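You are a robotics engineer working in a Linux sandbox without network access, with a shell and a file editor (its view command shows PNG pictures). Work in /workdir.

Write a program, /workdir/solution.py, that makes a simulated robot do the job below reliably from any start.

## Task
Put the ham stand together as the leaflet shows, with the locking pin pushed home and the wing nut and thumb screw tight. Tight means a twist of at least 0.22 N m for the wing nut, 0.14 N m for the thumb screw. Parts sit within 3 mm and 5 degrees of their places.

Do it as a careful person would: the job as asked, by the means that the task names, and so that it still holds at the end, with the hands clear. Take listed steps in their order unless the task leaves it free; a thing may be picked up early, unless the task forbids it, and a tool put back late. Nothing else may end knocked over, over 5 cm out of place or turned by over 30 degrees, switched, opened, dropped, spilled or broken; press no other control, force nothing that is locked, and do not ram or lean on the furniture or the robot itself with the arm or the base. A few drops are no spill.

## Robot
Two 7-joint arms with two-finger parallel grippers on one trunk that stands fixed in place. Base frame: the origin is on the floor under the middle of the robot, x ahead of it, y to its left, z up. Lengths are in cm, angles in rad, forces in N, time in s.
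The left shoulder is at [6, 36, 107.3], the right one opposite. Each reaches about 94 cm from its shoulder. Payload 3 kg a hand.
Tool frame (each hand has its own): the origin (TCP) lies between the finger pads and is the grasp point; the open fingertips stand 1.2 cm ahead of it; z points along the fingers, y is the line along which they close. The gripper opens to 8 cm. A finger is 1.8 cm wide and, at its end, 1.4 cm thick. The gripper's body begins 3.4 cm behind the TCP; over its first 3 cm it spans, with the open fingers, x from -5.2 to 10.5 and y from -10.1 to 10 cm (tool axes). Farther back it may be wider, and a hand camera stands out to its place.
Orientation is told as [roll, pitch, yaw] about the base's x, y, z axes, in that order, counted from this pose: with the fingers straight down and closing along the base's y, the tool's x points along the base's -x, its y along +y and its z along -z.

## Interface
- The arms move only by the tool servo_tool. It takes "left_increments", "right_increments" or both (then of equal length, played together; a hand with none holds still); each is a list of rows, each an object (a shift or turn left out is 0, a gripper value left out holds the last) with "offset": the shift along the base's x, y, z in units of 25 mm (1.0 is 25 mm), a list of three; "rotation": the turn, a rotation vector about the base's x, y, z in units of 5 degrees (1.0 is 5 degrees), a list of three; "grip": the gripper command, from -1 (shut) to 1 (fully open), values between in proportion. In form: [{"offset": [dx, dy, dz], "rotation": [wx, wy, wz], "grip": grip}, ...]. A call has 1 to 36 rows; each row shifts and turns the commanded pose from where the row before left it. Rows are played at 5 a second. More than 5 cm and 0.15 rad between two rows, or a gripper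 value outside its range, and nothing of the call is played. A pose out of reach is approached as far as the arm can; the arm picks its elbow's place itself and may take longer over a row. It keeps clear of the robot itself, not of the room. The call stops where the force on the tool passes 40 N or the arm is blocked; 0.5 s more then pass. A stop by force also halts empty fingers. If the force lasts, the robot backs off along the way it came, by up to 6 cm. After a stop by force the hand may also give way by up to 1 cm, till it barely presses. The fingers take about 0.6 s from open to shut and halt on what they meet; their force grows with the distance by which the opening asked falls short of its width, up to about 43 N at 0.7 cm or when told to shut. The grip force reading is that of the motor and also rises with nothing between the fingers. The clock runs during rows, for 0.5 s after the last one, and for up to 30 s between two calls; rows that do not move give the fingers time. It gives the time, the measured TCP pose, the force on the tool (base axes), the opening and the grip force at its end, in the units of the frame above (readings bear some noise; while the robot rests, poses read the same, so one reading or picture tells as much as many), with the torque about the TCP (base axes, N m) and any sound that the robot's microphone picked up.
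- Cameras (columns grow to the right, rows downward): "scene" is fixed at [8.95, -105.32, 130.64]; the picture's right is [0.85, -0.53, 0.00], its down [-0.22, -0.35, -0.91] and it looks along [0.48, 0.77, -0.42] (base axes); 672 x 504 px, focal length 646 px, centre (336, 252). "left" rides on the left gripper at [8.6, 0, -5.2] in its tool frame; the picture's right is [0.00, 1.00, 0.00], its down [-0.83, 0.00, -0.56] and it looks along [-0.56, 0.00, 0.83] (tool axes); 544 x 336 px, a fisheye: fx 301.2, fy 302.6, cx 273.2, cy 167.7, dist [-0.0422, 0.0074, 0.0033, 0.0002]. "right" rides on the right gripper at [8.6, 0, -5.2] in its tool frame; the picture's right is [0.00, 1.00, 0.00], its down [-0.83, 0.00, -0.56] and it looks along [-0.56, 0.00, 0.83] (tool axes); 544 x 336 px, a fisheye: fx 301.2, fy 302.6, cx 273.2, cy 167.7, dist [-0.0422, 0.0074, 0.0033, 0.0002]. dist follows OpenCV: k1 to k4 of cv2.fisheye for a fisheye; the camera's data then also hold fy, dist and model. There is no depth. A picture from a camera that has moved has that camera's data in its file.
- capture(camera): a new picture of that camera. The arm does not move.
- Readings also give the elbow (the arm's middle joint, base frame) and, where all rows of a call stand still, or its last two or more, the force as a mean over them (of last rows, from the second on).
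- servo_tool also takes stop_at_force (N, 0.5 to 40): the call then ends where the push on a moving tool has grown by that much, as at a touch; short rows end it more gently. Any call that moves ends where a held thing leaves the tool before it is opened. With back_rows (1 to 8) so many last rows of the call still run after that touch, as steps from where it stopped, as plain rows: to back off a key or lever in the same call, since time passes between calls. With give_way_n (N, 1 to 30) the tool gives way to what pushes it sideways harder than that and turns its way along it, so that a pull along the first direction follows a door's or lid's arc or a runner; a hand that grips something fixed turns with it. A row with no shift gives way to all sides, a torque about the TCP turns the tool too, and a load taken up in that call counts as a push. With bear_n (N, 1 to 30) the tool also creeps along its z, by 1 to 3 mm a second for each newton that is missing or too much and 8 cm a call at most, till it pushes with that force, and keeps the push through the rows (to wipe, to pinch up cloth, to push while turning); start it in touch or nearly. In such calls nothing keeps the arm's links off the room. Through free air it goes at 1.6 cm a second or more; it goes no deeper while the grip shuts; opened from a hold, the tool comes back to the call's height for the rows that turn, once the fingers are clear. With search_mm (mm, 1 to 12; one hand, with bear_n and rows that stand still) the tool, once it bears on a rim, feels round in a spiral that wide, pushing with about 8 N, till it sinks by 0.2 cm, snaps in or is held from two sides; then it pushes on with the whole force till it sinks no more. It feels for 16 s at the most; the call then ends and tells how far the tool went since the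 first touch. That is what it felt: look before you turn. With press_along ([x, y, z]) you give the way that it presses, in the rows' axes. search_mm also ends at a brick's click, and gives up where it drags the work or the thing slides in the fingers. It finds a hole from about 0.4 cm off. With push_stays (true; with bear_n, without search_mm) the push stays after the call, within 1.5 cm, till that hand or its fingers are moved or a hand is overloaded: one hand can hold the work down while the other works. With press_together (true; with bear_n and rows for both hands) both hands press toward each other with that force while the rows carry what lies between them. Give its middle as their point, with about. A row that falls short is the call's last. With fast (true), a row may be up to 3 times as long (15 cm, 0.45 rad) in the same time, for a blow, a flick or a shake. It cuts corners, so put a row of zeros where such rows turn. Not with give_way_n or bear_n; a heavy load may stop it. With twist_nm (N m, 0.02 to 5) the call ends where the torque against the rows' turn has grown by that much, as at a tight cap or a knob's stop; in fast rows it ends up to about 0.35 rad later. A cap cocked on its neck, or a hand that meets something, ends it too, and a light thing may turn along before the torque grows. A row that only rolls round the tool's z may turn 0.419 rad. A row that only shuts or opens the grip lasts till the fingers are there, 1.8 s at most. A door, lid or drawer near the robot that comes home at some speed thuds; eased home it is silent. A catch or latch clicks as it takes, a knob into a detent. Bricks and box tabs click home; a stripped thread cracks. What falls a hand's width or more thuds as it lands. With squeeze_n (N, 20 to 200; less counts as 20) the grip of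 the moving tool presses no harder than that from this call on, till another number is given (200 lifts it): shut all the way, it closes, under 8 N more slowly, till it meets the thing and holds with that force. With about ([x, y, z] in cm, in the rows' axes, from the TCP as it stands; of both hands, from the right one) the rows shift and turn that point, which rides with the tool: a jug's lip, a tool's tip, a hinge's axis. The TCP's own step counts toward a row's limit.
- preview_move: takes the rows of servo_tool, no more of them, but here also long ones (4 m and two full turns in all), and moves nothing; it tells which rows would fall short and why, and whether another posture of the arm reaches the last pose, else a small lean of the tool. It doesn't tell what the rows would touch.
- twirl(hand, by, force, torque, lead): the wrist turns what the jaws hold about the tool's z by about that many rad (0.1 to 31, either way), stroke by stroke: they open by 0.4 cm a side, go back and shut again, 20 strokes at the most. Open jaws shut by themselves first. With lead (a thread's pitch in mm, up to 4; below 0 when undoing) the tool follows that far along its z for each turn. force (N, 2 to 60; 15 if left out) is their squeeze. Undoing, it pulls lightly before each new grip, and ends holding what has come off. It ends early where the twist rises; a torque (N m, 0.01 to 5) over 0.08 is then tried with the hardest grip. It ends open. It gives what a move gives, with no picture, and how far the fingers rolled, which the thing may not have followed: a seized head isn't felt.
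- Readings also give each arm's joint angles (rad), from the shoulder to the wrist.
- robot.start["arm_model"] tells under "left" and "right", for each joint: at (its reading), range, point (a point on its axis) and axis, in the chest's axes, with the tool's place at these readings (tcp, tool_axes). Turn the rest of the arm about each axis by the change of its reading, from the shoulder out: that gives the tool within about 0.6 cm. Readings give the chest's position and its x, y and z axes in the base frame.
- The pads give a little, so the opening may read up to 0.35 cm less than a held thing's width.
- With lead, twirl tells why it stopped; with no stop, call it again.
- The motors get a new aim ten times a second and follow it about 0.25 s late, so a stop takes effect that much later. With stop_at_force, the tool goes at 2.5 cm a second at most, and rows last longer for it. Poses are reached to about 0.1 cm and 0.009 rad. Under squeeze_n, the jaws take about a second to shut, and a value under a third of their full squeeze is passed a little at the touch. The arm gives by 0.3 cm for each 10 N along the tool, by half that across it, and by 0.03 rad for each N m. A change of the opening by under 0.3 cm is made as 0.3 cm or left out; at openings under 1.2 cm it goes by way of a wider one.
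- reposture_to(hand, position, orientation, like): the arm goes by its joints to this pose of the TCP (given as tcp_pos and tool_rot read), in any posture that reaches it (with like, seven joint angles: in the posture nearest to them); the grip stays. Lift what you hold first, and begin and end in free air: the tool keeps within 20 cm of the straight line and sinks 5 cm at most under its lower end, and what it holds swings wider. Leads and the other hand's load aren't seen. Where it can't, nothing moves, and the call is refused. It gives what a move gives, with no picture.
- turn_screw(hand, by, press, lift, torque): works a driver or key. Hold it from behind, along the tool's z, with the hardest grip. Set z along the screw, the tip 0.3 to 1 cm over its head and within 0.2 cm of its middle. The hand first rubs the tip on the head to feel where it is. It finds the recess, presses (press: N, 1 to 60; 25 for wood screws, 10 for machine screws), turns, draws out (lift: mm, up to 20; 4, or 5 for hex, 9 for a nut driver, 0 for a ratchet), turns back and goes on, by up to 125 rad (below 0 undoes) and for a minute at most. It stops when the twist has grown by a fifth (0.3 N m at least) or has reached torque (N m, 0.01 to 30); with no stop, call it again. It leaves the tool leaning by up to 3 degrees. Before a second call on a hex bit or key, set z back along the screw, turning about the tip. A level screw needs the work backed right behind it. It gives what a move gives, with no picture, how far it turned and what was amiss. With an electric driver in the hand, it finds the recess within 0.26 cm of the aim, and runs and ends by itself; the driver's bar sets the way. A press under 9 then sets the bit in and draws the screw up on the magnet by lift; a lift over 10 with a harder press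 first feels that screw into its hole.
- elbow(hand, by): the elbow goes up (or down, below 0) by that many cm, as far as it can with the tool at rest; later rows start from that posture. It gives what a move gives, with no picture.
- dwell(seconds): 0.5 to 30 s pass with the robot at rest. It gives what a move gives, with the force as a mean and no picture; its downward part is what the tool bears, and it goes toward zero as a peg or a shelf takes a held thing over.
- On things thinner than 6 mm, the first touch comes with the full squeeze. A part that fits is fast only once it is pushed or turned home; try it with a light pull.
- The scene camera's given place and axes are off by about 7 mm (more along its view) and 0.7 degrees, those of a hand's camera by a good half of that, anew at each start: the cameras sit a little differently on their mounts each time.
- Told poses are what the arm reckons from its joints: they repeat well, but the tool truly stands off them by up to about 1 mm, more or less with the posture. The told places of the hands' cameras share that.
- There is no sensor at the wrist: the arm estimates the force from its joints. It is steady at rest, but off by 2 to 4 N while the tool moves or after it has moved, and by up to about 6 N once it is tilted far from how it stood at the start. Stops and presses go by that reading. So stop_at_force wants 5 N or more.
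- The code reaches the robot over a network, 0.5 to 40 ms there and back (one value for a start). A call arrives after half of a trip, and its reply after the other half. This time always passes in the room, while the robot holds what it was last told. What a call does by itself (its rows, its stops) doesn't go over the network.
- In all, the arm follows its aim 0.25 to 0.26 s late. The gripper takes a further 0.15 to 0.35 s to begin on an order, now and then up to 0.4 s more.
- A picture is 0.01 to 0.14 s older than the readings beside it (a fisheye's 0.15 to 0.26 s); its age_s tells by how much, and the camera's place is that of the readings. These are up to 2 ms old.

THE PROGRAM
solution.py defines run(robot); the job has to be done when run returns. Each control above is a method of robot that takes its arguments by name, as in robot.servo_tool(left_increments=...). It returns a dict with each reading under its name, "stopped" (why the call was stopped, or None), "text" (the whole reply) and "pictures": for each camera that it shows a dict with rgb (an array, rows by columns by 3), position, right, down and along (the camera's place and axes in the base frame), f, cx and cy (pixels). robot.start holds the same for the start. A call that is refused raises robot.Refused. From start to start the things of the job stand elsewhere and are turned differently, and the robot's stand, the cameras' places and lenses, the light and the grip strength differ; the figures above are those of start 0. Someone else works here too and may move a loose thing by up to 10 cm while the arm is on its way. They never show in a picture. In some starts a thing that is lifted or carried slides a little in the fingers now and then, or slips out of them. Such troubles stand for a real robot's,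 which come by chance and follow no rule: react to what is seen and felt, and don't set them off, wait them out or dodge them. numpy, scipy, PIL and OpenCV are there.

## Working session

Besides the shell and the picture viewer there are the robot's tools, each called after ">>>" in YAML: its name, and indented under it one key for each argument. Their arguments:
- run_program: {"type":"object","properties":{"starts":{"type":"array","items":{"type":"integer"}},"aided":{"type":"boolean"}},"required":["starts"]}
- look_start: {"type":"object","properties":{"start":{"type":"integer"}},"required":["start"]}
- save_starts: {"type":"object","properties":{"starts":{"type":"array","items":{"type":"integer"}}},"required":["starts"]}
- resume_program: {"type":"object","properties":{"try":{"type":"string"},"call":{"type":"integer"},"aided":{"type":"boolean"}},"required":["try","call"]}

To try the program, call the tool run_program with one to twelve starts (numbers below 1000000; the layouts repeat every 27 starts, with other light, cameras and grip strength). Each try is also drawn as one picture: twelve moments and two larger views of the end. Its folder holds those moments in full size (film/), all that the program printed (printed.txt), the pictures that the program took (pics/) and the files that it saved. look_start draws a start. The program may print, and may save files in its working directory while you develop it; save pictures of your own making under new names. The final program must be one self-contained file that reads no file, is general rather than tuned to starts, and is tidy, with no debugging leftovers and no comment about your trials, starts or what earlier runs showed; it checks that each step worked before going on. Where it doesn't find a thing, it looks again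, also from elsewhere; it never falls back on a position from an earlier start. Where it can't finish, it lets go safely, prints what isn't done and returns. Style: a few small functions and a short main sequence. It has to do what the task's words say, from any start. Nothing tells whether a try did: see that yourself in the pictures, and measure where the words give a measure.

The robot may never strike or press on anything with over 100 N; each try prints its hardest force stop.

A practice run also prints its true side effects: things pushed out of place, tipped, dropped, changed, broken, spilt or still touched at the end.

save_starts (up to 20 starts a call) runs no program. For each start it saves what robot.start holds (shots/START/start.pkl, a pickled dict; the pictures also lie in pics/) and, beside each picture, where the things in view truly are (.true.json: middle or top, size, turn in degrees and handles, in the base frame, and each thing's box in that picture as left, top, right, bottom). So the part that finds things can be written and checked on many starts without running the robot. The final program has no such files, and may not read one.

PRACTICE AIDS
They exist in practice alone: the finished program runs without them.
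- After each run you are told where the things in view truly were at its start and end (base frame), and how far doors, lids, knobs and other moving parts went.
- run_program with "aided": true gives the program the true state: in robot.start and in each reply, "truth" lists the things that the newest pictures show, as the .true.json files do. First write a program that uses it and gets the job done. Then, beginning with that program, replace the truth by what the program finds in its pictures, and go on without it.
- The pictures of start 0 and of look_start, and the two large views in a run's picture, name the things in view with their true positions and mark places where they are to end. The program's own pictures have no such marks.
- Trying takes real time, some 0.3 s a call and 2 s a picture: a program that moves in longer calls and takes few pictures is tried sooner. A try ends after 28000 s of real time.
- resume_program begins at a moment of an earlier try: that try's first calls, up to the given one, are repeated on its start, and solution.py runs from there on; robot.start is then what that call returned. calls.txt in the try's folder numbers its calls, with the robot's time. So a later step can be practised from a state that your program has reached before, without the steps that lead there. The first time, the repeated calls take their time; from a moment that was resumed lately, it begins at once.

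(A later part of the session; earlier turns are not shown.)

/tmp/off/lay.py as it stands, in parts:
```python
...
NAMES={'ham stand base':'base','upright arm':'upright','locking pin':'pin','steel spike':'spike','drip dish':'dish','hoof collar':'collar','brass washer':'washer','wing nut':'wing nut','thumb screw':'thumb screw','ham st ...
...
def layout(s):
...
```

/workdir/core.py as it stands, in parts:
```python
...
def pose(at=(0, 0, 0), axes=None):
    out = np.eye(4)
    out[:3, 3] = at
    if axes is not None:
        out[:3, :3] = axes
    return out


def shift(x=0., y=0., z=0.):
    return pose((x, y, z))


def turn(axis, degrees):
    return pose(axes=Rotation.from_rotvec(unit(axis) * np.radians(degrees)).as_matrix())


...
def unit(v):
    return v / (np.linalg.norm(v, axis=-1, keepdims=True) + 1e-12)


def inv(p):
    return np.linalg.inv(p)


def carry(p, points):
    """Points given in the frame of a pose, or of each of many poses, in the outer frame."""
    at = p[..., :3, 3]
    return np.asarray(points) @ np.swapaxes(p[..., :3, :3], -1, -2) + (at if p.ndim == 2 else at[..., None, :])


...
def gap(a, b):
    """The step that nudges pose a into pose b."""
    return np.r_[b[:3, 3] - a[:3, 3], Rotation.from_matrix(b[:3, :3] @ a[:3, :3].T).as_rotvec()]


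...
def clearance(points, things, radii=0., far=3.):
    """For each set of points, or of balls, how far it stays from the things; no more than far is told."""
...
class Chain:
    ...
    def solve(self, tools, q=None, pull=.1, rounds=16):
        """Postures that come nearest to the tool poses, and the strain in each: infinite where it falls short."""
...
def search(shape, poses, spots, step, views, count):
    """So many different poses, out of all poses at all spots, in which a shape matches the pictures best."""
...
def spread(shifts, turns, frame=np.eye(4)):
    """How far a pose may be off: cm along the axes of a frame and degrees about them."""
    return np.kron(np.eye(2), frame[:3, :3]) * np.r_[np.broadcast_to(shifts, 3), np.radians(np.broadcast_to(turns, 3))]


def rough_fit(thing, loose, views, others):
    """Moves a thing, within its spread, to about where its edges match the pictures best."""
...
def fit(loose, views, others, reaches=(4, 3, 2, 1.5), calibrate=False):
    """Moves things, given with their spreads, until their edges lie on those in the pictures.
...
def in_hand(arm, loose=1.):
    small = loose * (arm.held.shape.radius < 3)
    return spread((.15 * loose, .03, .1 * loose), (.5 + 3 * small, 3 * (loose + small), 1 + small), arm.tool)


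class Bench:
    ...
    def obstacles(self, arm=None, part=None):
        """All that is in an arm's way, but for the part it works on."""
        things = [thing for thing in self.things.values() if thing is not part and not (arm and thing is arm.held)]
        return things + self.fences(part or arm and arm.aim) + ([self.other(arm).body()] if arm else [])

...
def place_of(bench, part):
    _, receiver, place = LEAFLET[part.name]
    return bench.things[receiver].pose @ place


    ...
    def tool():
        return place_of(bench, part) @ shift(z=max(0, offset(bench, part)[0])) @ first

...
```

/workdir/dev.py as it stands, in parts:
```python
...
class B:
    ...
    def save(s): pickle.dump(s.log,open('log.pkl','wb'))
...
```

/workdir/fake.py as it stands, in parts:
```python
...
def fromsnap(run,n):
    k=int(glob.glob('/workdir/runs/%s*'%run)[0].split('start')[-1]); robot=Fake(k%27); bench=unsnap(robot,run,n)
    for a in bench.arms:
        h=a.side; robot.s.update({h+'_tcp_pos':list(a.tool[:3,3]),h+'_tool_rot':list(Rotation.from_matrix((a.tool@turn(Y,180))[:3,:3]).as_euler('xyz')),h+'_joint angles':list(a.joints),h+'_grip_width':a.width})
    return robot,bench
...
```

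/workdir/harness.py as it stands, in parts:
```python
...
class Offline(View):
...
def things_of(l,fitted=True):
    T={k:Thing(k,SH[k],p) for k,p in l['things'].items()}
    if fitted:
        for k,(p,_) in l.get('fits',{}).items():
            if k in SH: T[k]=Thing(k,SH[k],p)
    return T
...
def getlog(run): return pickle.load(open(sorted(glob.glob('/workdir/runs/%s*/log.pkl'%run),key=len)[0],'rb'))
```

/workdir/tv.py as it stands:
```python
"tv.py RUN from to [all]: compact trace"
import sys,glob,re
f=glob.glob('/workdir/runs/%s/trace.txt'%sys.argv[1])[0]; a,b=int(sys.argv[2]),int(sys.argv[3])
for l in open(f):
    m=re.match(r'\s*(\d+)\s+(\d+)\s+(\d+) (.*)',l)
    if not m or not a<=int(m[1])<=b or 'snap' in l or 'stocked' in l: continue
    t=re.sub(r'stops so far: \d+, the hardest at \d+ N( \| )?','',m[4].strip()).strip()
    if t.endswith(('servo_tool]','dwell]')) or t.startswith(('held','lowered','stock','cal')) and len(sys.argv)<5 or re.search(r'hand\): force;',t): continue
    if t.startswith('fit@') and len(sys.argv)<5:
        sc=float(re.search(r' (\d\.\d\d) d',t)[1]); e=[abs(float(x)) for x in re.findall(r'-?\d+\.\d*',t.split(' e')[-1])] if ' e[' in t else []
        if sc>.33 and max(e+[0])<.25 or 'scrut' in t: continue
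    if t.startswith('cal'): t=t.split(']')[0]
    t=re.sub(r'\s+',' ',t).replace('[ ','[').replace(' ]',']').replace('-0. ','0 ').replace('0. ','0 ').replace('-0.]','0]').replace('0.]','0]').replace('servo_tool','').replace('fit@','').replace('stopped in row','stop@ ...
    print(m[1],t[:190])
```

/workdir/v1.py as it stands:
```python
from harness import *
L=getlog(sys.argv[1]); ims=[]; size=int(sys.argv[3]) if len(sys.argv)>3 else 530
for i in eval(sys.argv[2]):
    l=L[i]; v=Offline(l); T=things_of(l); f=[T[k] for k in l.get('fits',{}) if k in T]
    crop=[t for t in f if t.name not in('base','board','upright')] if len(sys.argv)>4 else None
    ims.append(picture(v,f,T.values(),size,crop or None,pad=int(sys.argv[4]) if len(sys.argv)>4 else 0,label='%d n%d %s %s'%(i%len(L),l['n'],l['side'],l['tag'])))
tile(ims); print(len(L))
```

```bash
cd /workdir && cat > /tmp/q.py <<'E'
import sys; sys.path.insert(0,'/workdir')
from harness import *
L=getlog('034_start118')
print([(i,l['n']) for i,l in enumerate(L) if l['n'] in (183,186,188,191,194,197,283,286,292,295,368,371,562,565,568)])
E
OMP_NUM_THREADS=1 python /tmp/q.py;  OMP_NUM_THREADS=1 python v1.py 034_start114 "[96,97,98]" 400 40 && cp /tmp/a.png /tmp/b.png;  OMP_NUM_THREADS=1 python v1.py 034_start118 "[40,41,42,43]" 398 60 && python -c "
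from PIL import Image
a,b=Image.open('/tmp/b.png'),Image.open('/tmp/a.png'); c=Image.new('RGB',(1600,a.height+b.height)); c.paste(a,(0,0)); c.paste(b,(0,a.height)); c.save('/tmp/a.png')"
```

```text
[(40, 183), (43, 194), (70, 283), (71, 286), (73, 292), (74, 295), (95, 368), (96, 371), (154, 562), (155, 565), (156, 568)]
323
311
```

View /tmp/a.png

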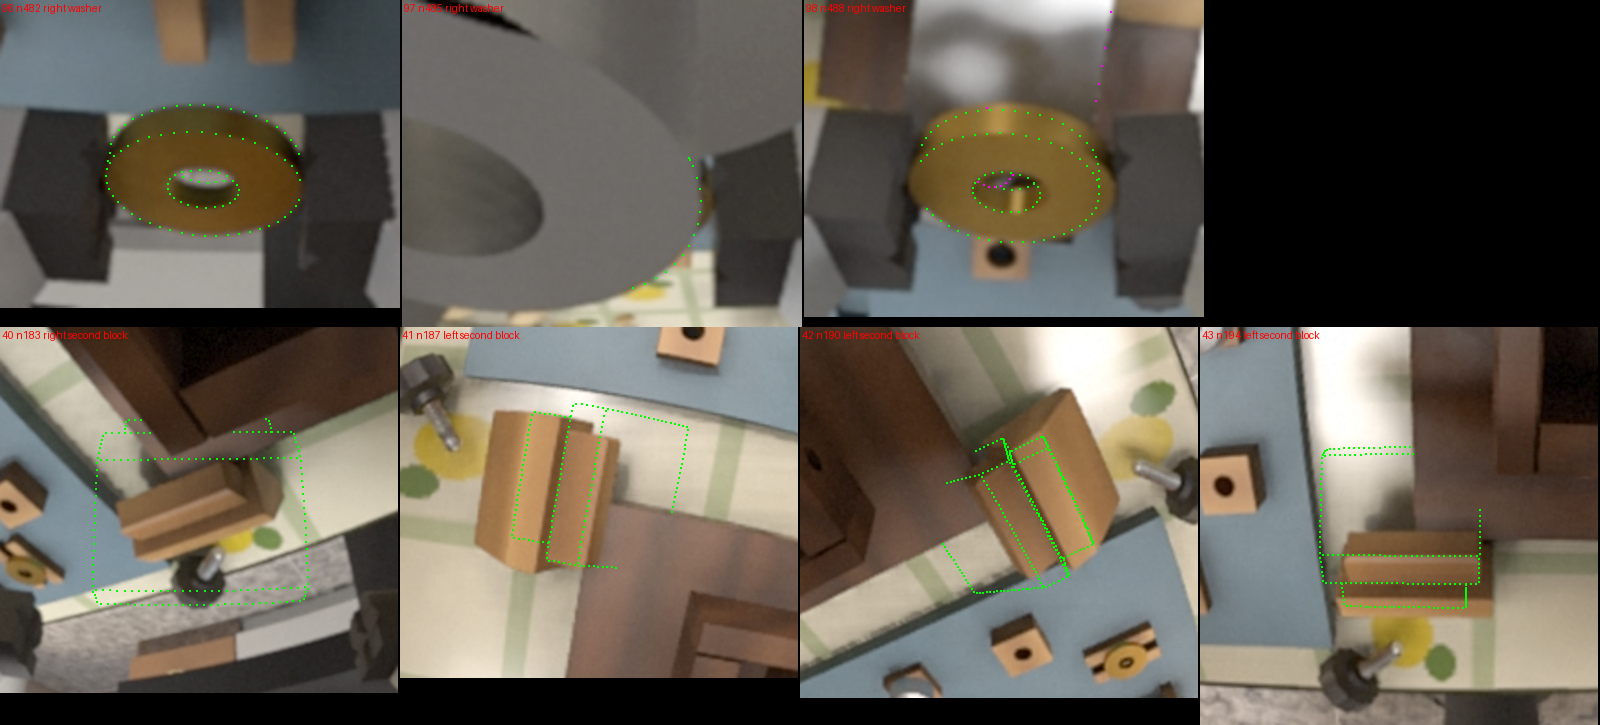

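```bash
cd /workdir && python tv.py 034_start110 270 530 | cut -c1-200 | head -60; echo; python tv.py 034_start111 520 860 | cut -c1-190 | grep -v stroke | head -60
```

```text
285 inspected [0.02 0.13 0.59]
285 INSTALL pin
285 pick pin right cost 9.5 w1.96 at [0.82 0 7.28] z [-0.87 0 -0.5] to [56. -29. 85.]
300 shut right 1.89 25.2 [1.3, -1.1, 0.1]
305 Trouble: the left arm finds no place to look from
305 at run:1721 work:1712 install:1697 lock:1543 offer:1411 hover:1285 align:1268 look:1016
326 [326 ] right hand out of reach, approached as far as the arm can: row 6 (row 6: the arm would meet the other arm; short by 0.5 cm and 0.0 rad)
327 [327 ] right hand out of reach, approached as far as the arm can: row 1 (row 1: the arm would meet the other arm; short by 0.9 cm and 0.017 rad)
328 [328 ] right hand out of reach, approached as far as the arm can: row 1 (row 1: the arm would meet the other arm; short by 0.9 cm and 0.017 rad)
328 Trouble: the right arm falls short
328 at run:1721 work:1705 take_stock:1179 find_tops:1103 travel:580
330 [330 ] right hand out of reach, approached as far as the arm can: row 1 (row 1: the arm would meet the other arm; short by 0.5 cm and 0.0 rad)
369 INSTALL pin
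369 pick pin right cost 11.8 w1.96 at [0.61 0 7.15] z [-0.87 0 -0.5] to [55. -29. 85.]
383 shut right 1.89 25.1 [1.2, 0.9, -0.7]
388 Trouble: the left arm finds no place to look from
388 at run:1721 work:1712 install:1697 lock:1543 offer:1411 hover:1285 align:1268 look:1016
399 bear right 5 [0 0 0] [0.1 0.1 0.1] [[1.9, -0.1, -1.1], [3.8, 1.2, 4.7]] [4.64 47.37 173.13]
444 INSTALL pin
444 pick pin left cost 4.8 w1.96 at [0.4 0 6.8] z [-1. 0 0] to [67. 29. 82.]
459 shut left 1.85 24.9 [2.0, 1.8, 1.3]
474 pick pin right cost 6.5 w1.96 at [0.61 0 7.15] z [-0.87 0 -0.5] to [55. -29. 85.]
490 shut right 1.89 25.3 [0.3, 0.1, 0.1]
493 pick v105 pin 0.53 d[-0.21 0 -0.09] [0 0.7 -0.3] e[-0.3 0 -0.1]
495 Trouble: the left arm finds no place to look from
495 at run:1721 work:1712 install:1697 lock:1543 offer:1411 hover:1285 align:1268 look:1016
499 align v106 pin 0.54 d[-0.03 0 0.06] [0.1 -0.7 0] e[-0.3 0 0]
512 [512 ] right hand out of reach, approached as far as the arm can: row 4 (row 4: the arm would meet the other arm; short by 2.9 cm and 0.017 rad)
513 [513 ] right hand out of reach, approached as far as the arm can: row 1 (row 1: the arm would meet the other arm; short by 0.9 cm and 0.0 rad)
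514 [514 ] right hand out of reach, approached as far as the arm can: row 1 (row 1: the arm would meet the other arm; short by 0.9 cm and 0.0 rad)
514 Trouble: the right arm falls short
514 at run:1721 work:1705 take_stock:1179 find_tops:1103 travel:580
516 [516 ] right hand out of reach, approached as far as the arm can: row 1 (row 1: the arm would meet the other arm; short by 0.5 cm and 0.0 rad)
516 Trouble: the left arm finds no free way
516 at run:1721 work:1705 take_stock:1179 find_tops:1103 travel:569 route:561
518 [518 ] right hand out of reach, approached as far as the arm can: row 1 (row 1: the arm would meet the other arm; short by 0.5 cm and 0.0 rad)
518 Trouble: the left arm finds no free way
518 at run:1721 work:1705 take_stock:1179 find_tops:1103 travel:569 route:561
520 [520 ] right hand out of reach, approached as far as the arm can: row 1 (row 1: the arm would meet the other arm; short by 0.5 cm and 0.0 rad)
520 Trouble: the left arm finds no free way
520 at run:1721 work:1705 take_stock:1179 find_tops:1103 travel:569 route:561
522 [522 ] right hand out of reach, approached as far as the arm can: row 1 (row 1: the arm would meet the other arm; short by 0.5 cm and 0.0 rad)
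523 [523 ] right hand out of reach, approached as far as the arm can: row 1 (row 1: the arm would meet the other arm; short by 0.8 cm and 0.0 rad)
524 [524 ] right hand out of reach, approached as far as the arm can: row 1 (row 1: the arm would meet the other arm; short by 0.9 cm and 0.0 rad)
525 [525 ] right hand out of reach, approached as far as the arm can: row 1 (row 1: the arm would meet the other arm; short by 0.9 cm and 0.0 rad)
525 Not done: pin, collar, washer, wing nut, thumb screw
525 clock 1097 real 1342

523 inspect v104 washer 0.26 d[0 0 0] [0 0 0] e[0 0.2 -0.1]
523 inspect v104 upright 0.26 d[0 0 0] [0 0 0] e[-0.1 0.1 0.1]
526 inspect v105 washer 0.63 d[0 -0.14 -0.15] [-0.5 1.9 2.6] e[0 0 -0.3]
526 inspected [-0.11 0.05 1.92]
572 close wing nut 0.32 [57. 1.6 80.2]
573 close wing nut 0 [86.4 45.6 80.8]
573 close wing nut 0 [109.7 -25.4 81.]
582 close wing nut 0.28 [103.6 -32.3 84.2]
592 close wing nut 0.25 [94.9 8.8 84.7]
602 close wing nut 0.33 [103.4 -31.5 86.6]
608 INSTALL wing nut
608 Trouble: there is no way to grasp the wing nut and carry it to its place
608 at run:1721 work:1712 install:1697 spin_on:1629 offer:1410 fetch:1361 make_room:1349
651 close wing nut 0.3 [102.6 -34.3 81.]
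661 close wing nut 0.33 [89.6 36.9 81.]
661 close wing nut 0 [86.1 45.2 80.5]
662 close wing nut 0 [121.9 -33.8 80.8]
671 close wing nut 0.25 [95.2 8.9 84.7]
680 close wing nut 0.25 [95.5 12.8 84.5]
687 INSTALL wing nut
687 Trouble: there is no way to grasp the wing nut and carry it to its place
687 at run:1721 work:1712 install:1697 spin_on:1629 offer:1410 fetch:1361 make_room:1349
721 Trouble: the board and the base are not clear in the pictures
721 at run:1721 work:1705 take_stock:1179 find_tops:1120
767 close wing nut 0.37 [90 37.4 80.6]
776 close wing nut 0.49 [56.7 1.9 80]
784 INSTALL wing nut
784 pick wing nut right cost 0.7 w3.94 at [0 0 2.] z [0 0 -1.] to [73. -13. 102.]
795 shut right 3.86 40.8 [-0.5, 2.4, -0.7]
808 bear right 5 [0.04 0.02 -0.62] [-0.1 -0.1 0] [[0.2, 1.0, 5.8]] [0.88 0.07 0.21]
812 inspected [1.04 0.09 0.47]
```

```bash
cd /workdir && cat > /tmp/q.py <<'E'
import sys; sys.path.insert(0,'/workdir')
from harness import *
import re,collections
for s in range(27):
    T=layout(s); B=inv(T['board'].pose); out=[]
    for n,t in T.items():
        p=carry(B,t.middle)
        if n not in('board','base') and (abs(p[0])>17.5 or abs(p[1])>12.5): out.append('%s %s'%(n[:5],p.round(1)))
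    print(s,T['board'].pose[:2,3].round(1),'base',carry(B,T['base'].middle)[:2].round(1),*out)
D=collections.defaultdict(list)
for f in sorted(glob.glob('/workdir/runs/03[2-4]*/trace.txt')):
    for l in open(f):
        m=re.search(r'close ([a-z ]+) ([\d.]+) \[(.*)\]',l)
        if m and float(m[2])>0: D[m[1]].append((float(m[2]),[round(float(x)) for x in m[3].split()][:2]))
for k,v in D.items(): print(k,' '.join('%.2f@%d,%d'%(a,*b) if a<.5 else '%.2f'%a for a,b in sorted(v,reverse=True)[:48]))
E
OMP_NUM_THREADS=1 python /tmp/q.py
```

```text
0 [66.5 27. ] base [40.6 -2.6]
1 [66.5  7. ] base [40.8  3.3]
2 [66.5 22. ] base [39.8  0.7] wing  [ 10.9 -13.7   1. ]
3 [71.5 12. ] base [39.6  1.3] wing  [ 12.4 -13.4   1.1]
4 [66.5 27. ] base [39.5 -6.5]
5 [71.5 17. ] base [42.3 -2.4]
6 [71.5 17. ] base [40.   0.3] uprig [-11.9  25.2   5.1]
7 [71.5  7. ] base [41.4 -1.1]
8 [66.5 22. ] base [41.3  5.3] thumb [ 28.9 -10.9   1.1]
9 [71.5 12. ] base [39.8 -1. ]
10 [71.5 27. ] base [42.   1.3] thumb [ 19.1 -13.5   1.5]
11 [71.5 17. ] base [41.1 -1.6]
12 [76.5 22. ] base [42.3 -1.8]
13 [66.5 27. ] base [40.1 -1.2]
14 [71.5 12. ] base [41.8 -6.1] thumb [ 16.3 -13.2   1.6] wing  [  7.6 -13.8   1.1]
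15 [71.5 12. ] base [40.9 -0.2]
16 [71.5 17. ] base [39.9  0.8]
17 [71.5 27. ] base [41.  -2.5] spike [ 15.7 -13.4   2.3]
18 [66.5 12. ] base [40.7 -3.6] wing  [ -0.1 -13.7   1.1]
19 [76.5 22. ] base [40.6  0.1]
20 [66.5  7. ] base [40.5 -2.9]
21 [71.5 27. ] base [40.1 -0.5] wing  [-5.8 15.   0.8]
22 [66.5 27. ] base [40.3  2.1]
23 [76.5 22. ] base [40.5 -3. ]
24 [66.5 17. ] base [41.6 -4.8] spike [ 17.5 -13.5   2.3]
25 [66.5 12. ] base [40.9  5.5]
26 [71.5  7. ] base [41.4  2.8] thumb [ 15.  -13.    1.7]
collar 0.65 0.59 0.58 0.56 0.55 0.54 0.53 0.52
wing nut 0.60 0.60 0.60 0.60 0.59 0.58 0.58 0.57 0.57 0.57 0.56 0.56 0.54 0.53 0.52 0.52 0.52 0.52 0.52 0.50 0.49@57,2 0.47@53,10 0.45@71,20 0.44@79,13 0.43@70,20 0.43@65,6 0.41@58,1 0.40@65,5 0.37@90,37 0.33@103,-32 0.33@90,37 0.32@57,2 0.30@103,-34 0.28@104,-32 0.28@67,26 0.27@60,-25 0.25@96,13 0.25@95,9 0.25@95,9 0.25@55,12 0.23@91,-2 0.21@84,1 0.19@58,14
dish 0.60 0.59 0.58 0.58 0.56 0.50 0.49@64,38 0.48@73,-15 0.48@64,37 0.46@59,38 0.46@59,33 0.45@69,32
pin 0.64 0.64
washer 0.54 0.50 0.32@88,-35 0.30@89,-12 0.26@65,16 0.24@60,54 0.22@57,4 0.15@89,12
thumb screw 0.46@59,6 0.43@59,6 0.38@60,15 0.22@58,-30 0.22@57,-36 0.20@57,10 0.20@57,-1 0.17@57,-13
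first block 0.58
upright 0.63 0.62 0.59
second block 0.52 0.42@106,-33 0.42@64,5 0.41@106,-32 0.40@106,-33 0.39@62,5 0.36@62,5 0.35@64,5 0.32@65,5 0.31@68,57 0.29@100,-18 0.29@96,-38 0.27@96,-41 0.27@57,-38 0.26@58,-35 0.26@56,-36 0.25@92,7 0.24@96,-17 0.24@93,6 0.24@93,-19 0.23@98,-16 0.23@56,-37 0.22@58,-35 0.20@93,-38 0.19@92,-34
```

```bash
cd /workdir && grep -h " cal " runs/034_start111/trace.txt | cut -c1-130 | head -20; grep -h " cal " runs/034_start11[048]/trace.txt | sed 's/.*cal \[//' | cut -c1-10 | tr '\n' ';'; cat > /tmp/q.py <<'E'
import sys; sys.path.insert(0,'/workdir')
from harness import *
L=getlog('034_start111')
print([(i,l['n'],l['side']) for i,l in enumerate(L) if 687<l['n']<=721])
E
OMP_NUM_THREADS=1 python /tmp/q.py
```

```text
  33   75   93    cal [0.48 0.54] boa bas[0. 0. 0.]
 110  367  476    cal [0.61 0.55 0.66 0.53 0.56 0.64 0.59 0.52 0.57 0.57 0.49 0.55] boa bas[0.1 0.  0. ] upr[0.  0.1 0.1] pin[-0.1
 256  600  750    cal [0.51 0.52 0.47] boa bas[0. 0. 0.] fir[-0.  -0.   0.1]
 271  630  783    cal [0.59 0.53 0.48 0.62 0.51 0.54 0.53 0.59 0.5  0.6  0.56 0.54] boa bas[ 0. -0.  0.] fir[-0.  -0.   0.1] upr[0
 563 1090 1380    cal [0.6  0.52 0.49 0.45 0.49 0.37 0.53 0.64 0.48 0.35] boa[-0.  0. -0.] bas[ 0. -0. -0.] fir[-0. -0.  0.] sec[-
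 608 1231 1578    cal [0.6  0.52 0.49 0.45 0.48 0.39 0.51 0.62 0.49 0.36 0.55 0.22] boa[-0.  0. -0.] bas[-0. -0. -0.] fir[-0. -0. 
 642 1341 1808    cal [0.6  0.52 0.49 0.45 0.5  0.39 0.54 0.64 0.5  0.36] boa[-0.  0. -0.] bas[ 0. -0. -0.] fir[ 0. -0.  0.] sec[ 
 687 1484 2001    cal [0.6  0.53 0.48 0.45 0.48 0.39 0.5  0.62 0.51 0.41 0.55 0.31] boa[-0.  0. -0.] bas[ 0. -0. -0.] fir[ 0.  -0.
 721 1595 2227    cal [0.6  0.14 0.19 0.21 0.16 0.2  0.19 0.19 0.28 0.23] boa[ 0.   0.1 -0. ] bas[ 0.9 -0.7  0. ] fir[ 0.9 -0.7  0
 757 1682 2316    cal [0.6  0.52 0.47 0.44 0.51 0.41 0.55 0.64 0.53 0.4 ] boa[-0.  0. -0.] bas[ 0. -0. -0.] fir[-0.  0.  0.] sec[-
 784 1778 2436    cal [0.58 0.52 0.47 0.45 0.51 0.41 0.53 0.62 0.53 0.47 0.54 0.51] boa[-0.  0. -0.] bas[ 0. -0. -0.] fir[ 0. -0. 
1071 2268 3168    cal [0.6  0.52 0.48 0.45 0.49 0.38 0.54 0.65 0.51 0.2 ] boa[-0.  0. -0.] bas[ 0. -0. -0.] fir[ 0. -0.  0.] sec[ 
1086 2310 3217    cal [0.59 0.53 0.47 0.45 0.47 0.4  0.5  0.59 0.53 0.37 0.55 0.48] boa[-0.  0. -0.] bas[ 0. -0. -0.] fir[ 0. -0. 
1278 2594 3633    cal [0.6  0.14 0.11 0.16 0.15 0.16 0.18 0.18 0.26 0.2 ] boa[-0.   0.1 -0. ] bas[ 1.1 -0.8  0. ] fir[ 1.2 -0.8  0
1313 2687 3728    cal [0.62 0.51 0.49 0.44 0.51 0.41 0.56 0.62 0.43 0.3 ] boa bas[-0. -0. -0.] fir[0.  0.  0.1] sec[-0.  -0.   0.1
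1328 2727 3772    cal [0.61 0.53 0.47 0.45 0.49 0.41 0.51 0.58 0.54 0.43 0.53 0.51] boa[-0.  0. -0.] bas[-0. -0. -0.] fir[ 0.  -0.
0.51 0.59];0.63 0.59 ;0.5  0.61];0.66 0.61 ;0.61 0.58 ;0.65 0.6  ;0.6  0.59 ;0.64 0.6  ;0.5  0.58];0.6  0.58 ;0.59 0.53 ;0.6  0.54 ;0.59 0.56 ;0.61 0.56 ;0.61 0.55 ;0.63 0.56 ;0.61 0.55 ;0.62 0.57 ;0.61 0.54 ;0.63 0.56 ;0.6  0.53 ;0.62 0.56 ;0.62 0.54 ;0.63 0.56 ;0.61 0.53 ;0.63 0.56 ;0.62 0.52 ;0.63 0.55 ;0.48 0.56];0.6  0.57 ;0.52 0.55 ;0.52 0.54 ;0.59 0.55 ;0.53 0.54 ;0.59 0.55 ;0.53 0.55 ;0.59 0.55 ;0.61 0.54 ;0.62 0.56 ;0.62 0.54 ;0.63 0.56 ;0.61 0.54 ;0.62 0.55 ;[(154, 693, 'left'), (155, 695, 'right'), (156, 699, 'left'), (157, 702, 'left'), (158, 705, 'left'), (159, 708, 'left'), (160, 712, 'right'), (161, 715, 'right'), (162, 718, 'right'), (163, 721, 'right')]
```

```bash
cd /workdir && python tv.py 034_start110 70 135 all | cut -c1-150 | grep -v "^[0-9]* fit\|scrut" | head -30; cat > /tmp/d3.py <<'E'
import sys; sys.path.insert(0,'/workdir')
from fake import *
robot,bench=fromsnap('034_start110',305)
arm,r=bench.arms
print(r.tool.round(2),r.joints,bench.things['base'].pose.round(2))
part=r.held; receiver=bench.things['base']; way=place_of(bench,part)[:3,2]
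point=part.pose[:3,3]; distance=18; side=8*receiver.pose[:3,0]+4*unit(way)
turns_=[turn(Z, yaw) @ turn(Y, -pitch) @ DOWN for yaw in range(0, 360, 20) for pitch in (-30, -15, 0, 15, 30)]
aims = np.array([(0, -.1, 1), (0, -.12, 1.2), (0, -.14, 1.4), (-.5, -.14, 1.4), (.5, -.14, 1.4),(0,-.2,1.8),(0,-.6,1.4),(0,.4,1.4)]) * distance
tools = np.array([shift(*point - carry(at @ arm.mount, aim)) @ at for at in turns_ for aim in aims])
eyes, things = (tools @ arm.mount)[:, :3, 3], bench.obstacles(arm)
q, costs = arm.chain.solve(tools)
g=np.flatnonzero(np.isfinite(costs)); print(len(g))
room=arm.room(q,things,tools); 
cl=clearance(np.linspace(point + 4 * unit(eyes - point), eyes, 30, axis=1), [*bench.things.values(), things[-1]])
ok=np.isfinite(costs)&(room>=1.6)&(cl>=.5); print((np.isfinite(costs)&(room>=1.6)).sum(),(np.isfinite(costs)&(cl>=.5)).sum(),ok.sum())
for k in np.flatnonzero(ok)[:20]: print(k%len(aims),eyes[k]-point,costs[k].round(1),room[k].round(1))
for t in things:
    x=arm.room(q[g],[t],tools[g]); (x<1.6).any() and print(t.name,(x>=1.6).sum())
E
OMP_NUM_THREADS=1 python /tmp/d3.py
```

```text
76 cal [0.63 0.59 0.56 0.6 0.66 0.64 0.59 0.61 0.63 0.61 0.56 0.55
82 check v24 base 0.52 d[0 0.02 0.02] [0 0.1 0] e[0 0.1 0]
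87 slide_base v25 base 0.53 d[1.93 0.04 0.02] [0 0 -6.6] e[-0.1 0.1 0.1]
87 slide_base v25 base 0.53 d[0.04 0.02 0] [0 0 1.4] e[-0.1 0.1 0.1]
87 slide_base v25 base 0.53 d[-1.83 0.29 0.01] [0 -0.2 9.4] e[-0.1 0.1 0.1]
90 slide_base v26 base 0.54 d[1.4 0.02 0.04] [0 0 -5.7] e[0 0.1 0.1]
90 slide_base v26 base 0.54 d[-0.48 0.25 0.05] [0 0.1 2.3] e[0 0.2 0.1]
93 slide_base v27 base 0.56 d[1.06 0.03 0] [0 0.1 -4.7] e[-0.1 0.1 0.1]
93 slide_base v27 base 0.56 d[-0.82 0.23 -0.01] [0 0 3.3] e[-0.1 0.1 0.1]
95 stock (None,)
128 cal [0.5 0.61
134 cal [0.66 0.61 0.64 0.55 0.58 0.58 0.63 0.61 0.62 0.59 0.61 0.6 
134 INSTALL first block
134 pick first block left cost 5.1 w6.00 at [0 -0.6 4.1] z [0 0 -1.] to [66. -4. 83.]
[[  0.82  -0.1   -0.57  69.25]
 [ -0.36  -0.86  -0.36 -30.58]
 [ -0.45   0.5   -0.74  85.95]
 [  0.     0.     0.     1.  ]] [-0.056  1.07   0.428  0.997 -0.574  1.868 -2.531] [[  0.12  -0.99  -0.    59.5 ]
 [  0.99   0.12  -0.   -16.24]
 [  0.    -0.     1.    80.05]
 [  0.     0.     0.     1.  ]]
154
5 47 0
upright 67
first block 153
second block 153
right arm 6
```

```bash
cd /workdir && ls runs/034_start110/film | head -20; python -c "
from PIL import Image
im=Image.open('runs/034_start110/film.png'); print(im.size)"
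```

```text
00_0s.png
01_37s.png
02_67s.png
03_146s.png
04_205s.png
05_258s.png
06_338s.png
07_425s.png
08_524s.png
09_732s.png
10_906s.png
11_1097s.png
(1280, 1000)
```

```bash
cd /workdir && cat > x11.py <<'E'
"in-hand fits from the logs: tight against loose, always from the hold at the grasp"
from harness import *
import warnings; warnings.simplefilter('ignore')
for run in sys.argv[1:]:
    L=getlog(run); hold=None; print(run)
    for i,l in enumerate(L):
        if not l['held']:
            if not(i and L[i-1]['held']=='pin' and L[i-1]['side']!=l['side']): hold=None
            continue
        n=l['held']; T=things_of(l,False); p=T[n]; v=Offline(l)
        if hold is None or hn!=n: hold=inv(l['tool'])@p.pose; hn=n; first=1
        else: first=0
        arm=type('A',(),dict(held=p,tool=l['tool']))(); out=''
        for loose in (.25,1.2,4):
            p.pose=l['tool']@hold; sp=in_hand(arm,loose)
            if loose<1: sp=spread((.06,.03,.05),(.3,.7,.3) if p.shape.radius>3 else (1,1.5,.5),arm.tool)
            rough_fit(p,sp,[v],list(T.values())); sc=fit({p:sp},[v],list(T.values()))[0]
            g=gap(hold@shift(*p.shape.middle),inv(l['tool'])@p.pose@shift(*p.shape.middle))
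            out+=' | %.2f %.2f %4.1f'%(sc,np.linalg.norm(g[:3]),np.degrees(np.linalg.norm(g[3:])))
            if loose<1: s0=sc; best=sc
            best=max(best,sc)
        p.pose=l['tool']@hold
        c=[np.array(x['centre']) for x in l['truth'] if NAMES.get(x['name']) and NAMES[x['name']] in n]
        e=min((p.middle-x for x in c),key=np.linalg.norm) if c else np.zeros(3)
        if best>s0+.03 or s0<.28: print('%3d %-6s %s%s  e%s'%(i,n[:6],'P' if first else ' ',out,e.round(1)))
E
export OMP_NUM_THREADS=1; (python x11.py 034_start110 034_start111 034_start114 034_start118 > /tmp/o1.txt 2>&1 & python x11.py 033_start0 033_start10 033_start12 > /tmp/o2.txt 2>&1; wait); cat /tmp/o1.txt /tmp/o2.txt
```

```text
034_start110
 47 second   | 0.53 0.02  1.2 | 0.54 0.03  1.6 | 0.58 0.01  1.8  e[-9.1  1.2  2.9]
 48 second   | 0.51 0.03  0.3 | 0.59 0.02  1.7 | 0.59 0.01  1.8  e[-9.1  1.2  2. ]
 67 pin      | 0.41 0.19  0.4 | 0.59 0.37  2.1 | 0.32 0.87  0.9  e[ 0.2 -0.   0.1]
 68 pin      | 0.30 0.15  0.4 | 0.57 0.38  1.4 | 0.32 0.95  1.1  e[ 0.2 -0.   0. ]
102 pin      | 0.51 0.03  0.6 | 0.55 0.11  1.7 | 0.53 0.11  1.6  e[-0.   0.2  0. ]
034_start111
 68 second   | 0.42 0.04  1.1 | 0.45 0.09  1.6 | 0.45 0.06  1.8  e[9.3 0.  2. ]
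 81 uprigh P | 0.28 0.07  0.5 | 0.27 0.16  1.0 | 0.61 1.29  8.4  e[-0.   1.3  0.1]
 82 uprigh   | 0.30 0.09  0.3 | 0.23 0.16  1.9 | 0.63 1.37  8.4  e[-0.   1.3  0.2]
 83 uprigh   | 0.25 0.04  0.9 | 0.26 0.03  1.3 | 0.65 1.47  8.5  e[-0.   1.3 -0. ]
 88 pin      | 0.28 0.16  0.3 | 0.50 0.37  1.9 | 0.26 0.99  1.2  e[0.1 0.1 0.1]
 90 pin      | 0.26 0.04  0.3 | 0.26 0.26  4.1 | 0.25 0.82  0.8  e[0.2 0.1 0.1]
102 washer   | 0.26 0.00  0.0 | 0.26 0.00  0.0 | 0.26 0.00  0.0  e[ 0.  0. -0.]
103 washer   | 0.26 0.00  0.0 | 0.26 0.00  0.0 | 0.26 0.00  0.0  e[ 0.  0. -0.]
034_start114
 62 uprigh   | 0.47 0.05  0.4 | 0.55 0.13  0.4 | 0.55 0.13  0.4  e[-0.   0.1 -0.1]
 97 washer   | 0.32 0.04  0.5 | 0.36 0.23 16.9 | 0.44 1.03 41.4  e[-0.   0.1 -0. ]
 99 washer   | 0.20 0.17  0.6 | 0.28 0.06 13.8 | 0.65 0.12 60.5  e[-0.  -0.  -0.1]
100 washer   | 0.26 0.17  0.6 | 0.38 0.18 23.7 | 0.65 0.17 58.5  e[-0.  -0.1 -0.2]
115 washer   | 0.22 0.04  0.7 | 0.63 0.53 13.2 | 0.65 0.69 14.1  e[0.  0.1 0.6]
116 washer   | 0.29 0.07  0.6 | 0.59 0.53 13.9 | 0.57 0.85 12.9  e[-0.   0.1  0.6]
119 wing n P | 0.13 0.13  2.8 | 0.19 0.33  3.1 | 0.36 0.56 24.6  e[ 0.7  0.1 -0. ]
120 wing n   | 0.14 0.13  0.8 | 0.20 0.30  3.9 | 0.48 0.63 23.4  e[0.7 0.3 0.2]
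121 wing n   | 0.20 0.05  3.1 | 0.21 0.05  4.3 | 0.45 0.60 24.7  e[0.5 0.4 0. ]
129 wing n P | 0.40 0.13  1.1 | 0.47 0.09  4.2 | 0.45 0.15  3.9  e[-0.1  0.1 -0.1]
034_start118
 26 first    | 0.65 0.06  0.2 | 0.67 0.11  0.2 | 0.68 0.07  0.8  e[ 0.1 -0.   0. ]
 37 second   | 0.28 0.10  0.6 | 0.29 0.11  1.6 | 0.21 0.49 15.7  e[ 9. -0.  2.]
181 dish     | 0.56 0.12  0.6 | 0.61 0.15  1.5 | 0.60 0.15  1.2  e[-0. -0. -0.]
182 dish     | 0.55 0.12  0.6 | 0.59 0.16  1.4 | 0.57 0.23  2.2  e[-0.   0.  -0.1]
190 pin    P | 0.54 0.09  0.5 | 0.58 0.25  1.2 | 0.58 0.31  2.2  e[-0.   0.   0.1]
192 pin      | 0.45 0.20  1.4 | 0.50 0.33  0.7 | 0.47 0.29  0.4  e[ 0.1 -0.1  0.5]
194 pin      | 0.28 0.18  1.1 | 0.47 0.30  0.4 | 0.20 0.61  4.6  e[-0.  -0.   0.4]
270 thumb  P | 0.27 0.09  0.8 | 0.31 0.19  2.1 | 0.30 0.16  0.7  e[ 0.2 -0.4 -0.1]
271 thumb    | 0.22 0.15  0.9 | 0.28 0.33  7.0 | 0.28 0.35  4.6  e[-0.   0.3 -0.3]
272 thumb    | 0.19 0.17  1.2 | 0.22 0.35  7.7 | 0.25 0.55  8.4  e[-0.   0.3 -0.2]
033_start0
 86 washer   | 0.51 0.03  0.6 | 0.56 0.17  1.2 | 0.57 0.30  1.0  e[-0.  -0.   0.1]
129 thumb  P | 0.34 0.10  1.4 | 0.40 0.12  2.4 | 0.38 0.18  2.1  e[-0.  0. -0.]
033_start10
 50 dish   P | 0.53 0.07  0.9 | 0.57 0.09  1.5 | 0.49 0.15  2.1  e[-0.  -0.1 -0. ]
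033_start12
 35 second P | 0.62 0.03  0.5 | 0.65 0.06  0.3 | 0.65 0.07  0.1  e[-0.1 -0.1  0. ]
 37 second   | 0.55 0.03  0.6 | 0.61 0.08  0.1 | 0.61 0.10  0.1  e[-0.1 -0.1  0. ]
 57 dish     | 0.46 0.07  1.2 | 0.51 0.06  1.5 | 0.51 0.07  1.5  e[ 0. -0. -0.]
 77 uprigh P | 0.50 0.09  1.3 | 0.59 0.41  0.7 | 0.60 0.46  0.8  e[-0.  -0.2  0.4]
 78 uprigh   | 0.52 0.08  1.2 | 0.63 0.42  0.7 | 0.65 0.48  0.9  e[ 0.  -0.1  0.4]
 79 uprigh   | 0.40 0.12  1.3 | 0.62 0.43  0.8 | 0.64 0.47  0.8  e[-0.  -0.2  0.4]
 84 uprigh   | 0.54 0.03  0.3 | 0.59 0.08  0.2 | 0.59 0.09  0.2  e[ 0.   0.1 -0.1]
103 washer   | 0.26 0.00  0.0 | 0.26 0.00  0.0 | 0.26 0.00  0.0  e[ 0.  0. -0.]
104 washer   | 0.26 0.00  0.0 | 0.26 0.00  0.0 | 0.26 0.00  0.0  e[0. 0. 0.]
192 wing n P | 0.44 0.02  3.4 | 0.57 0.07  7.1 | 0.57 0.07  7.0  e[ 0.1  0.  -0. ]
193 wing n   | 0.48 0.03  4.5 | 0.59 0.06  7.4 | 0.59 0.08  7.4  e[-0.   0.  -0.1]
194 wing n   | 0.48 0.04  4.1 | 0.61 0.04  7.1 | 0.61 0.05  7.4  e[ 0.   0.  -0.1]
```

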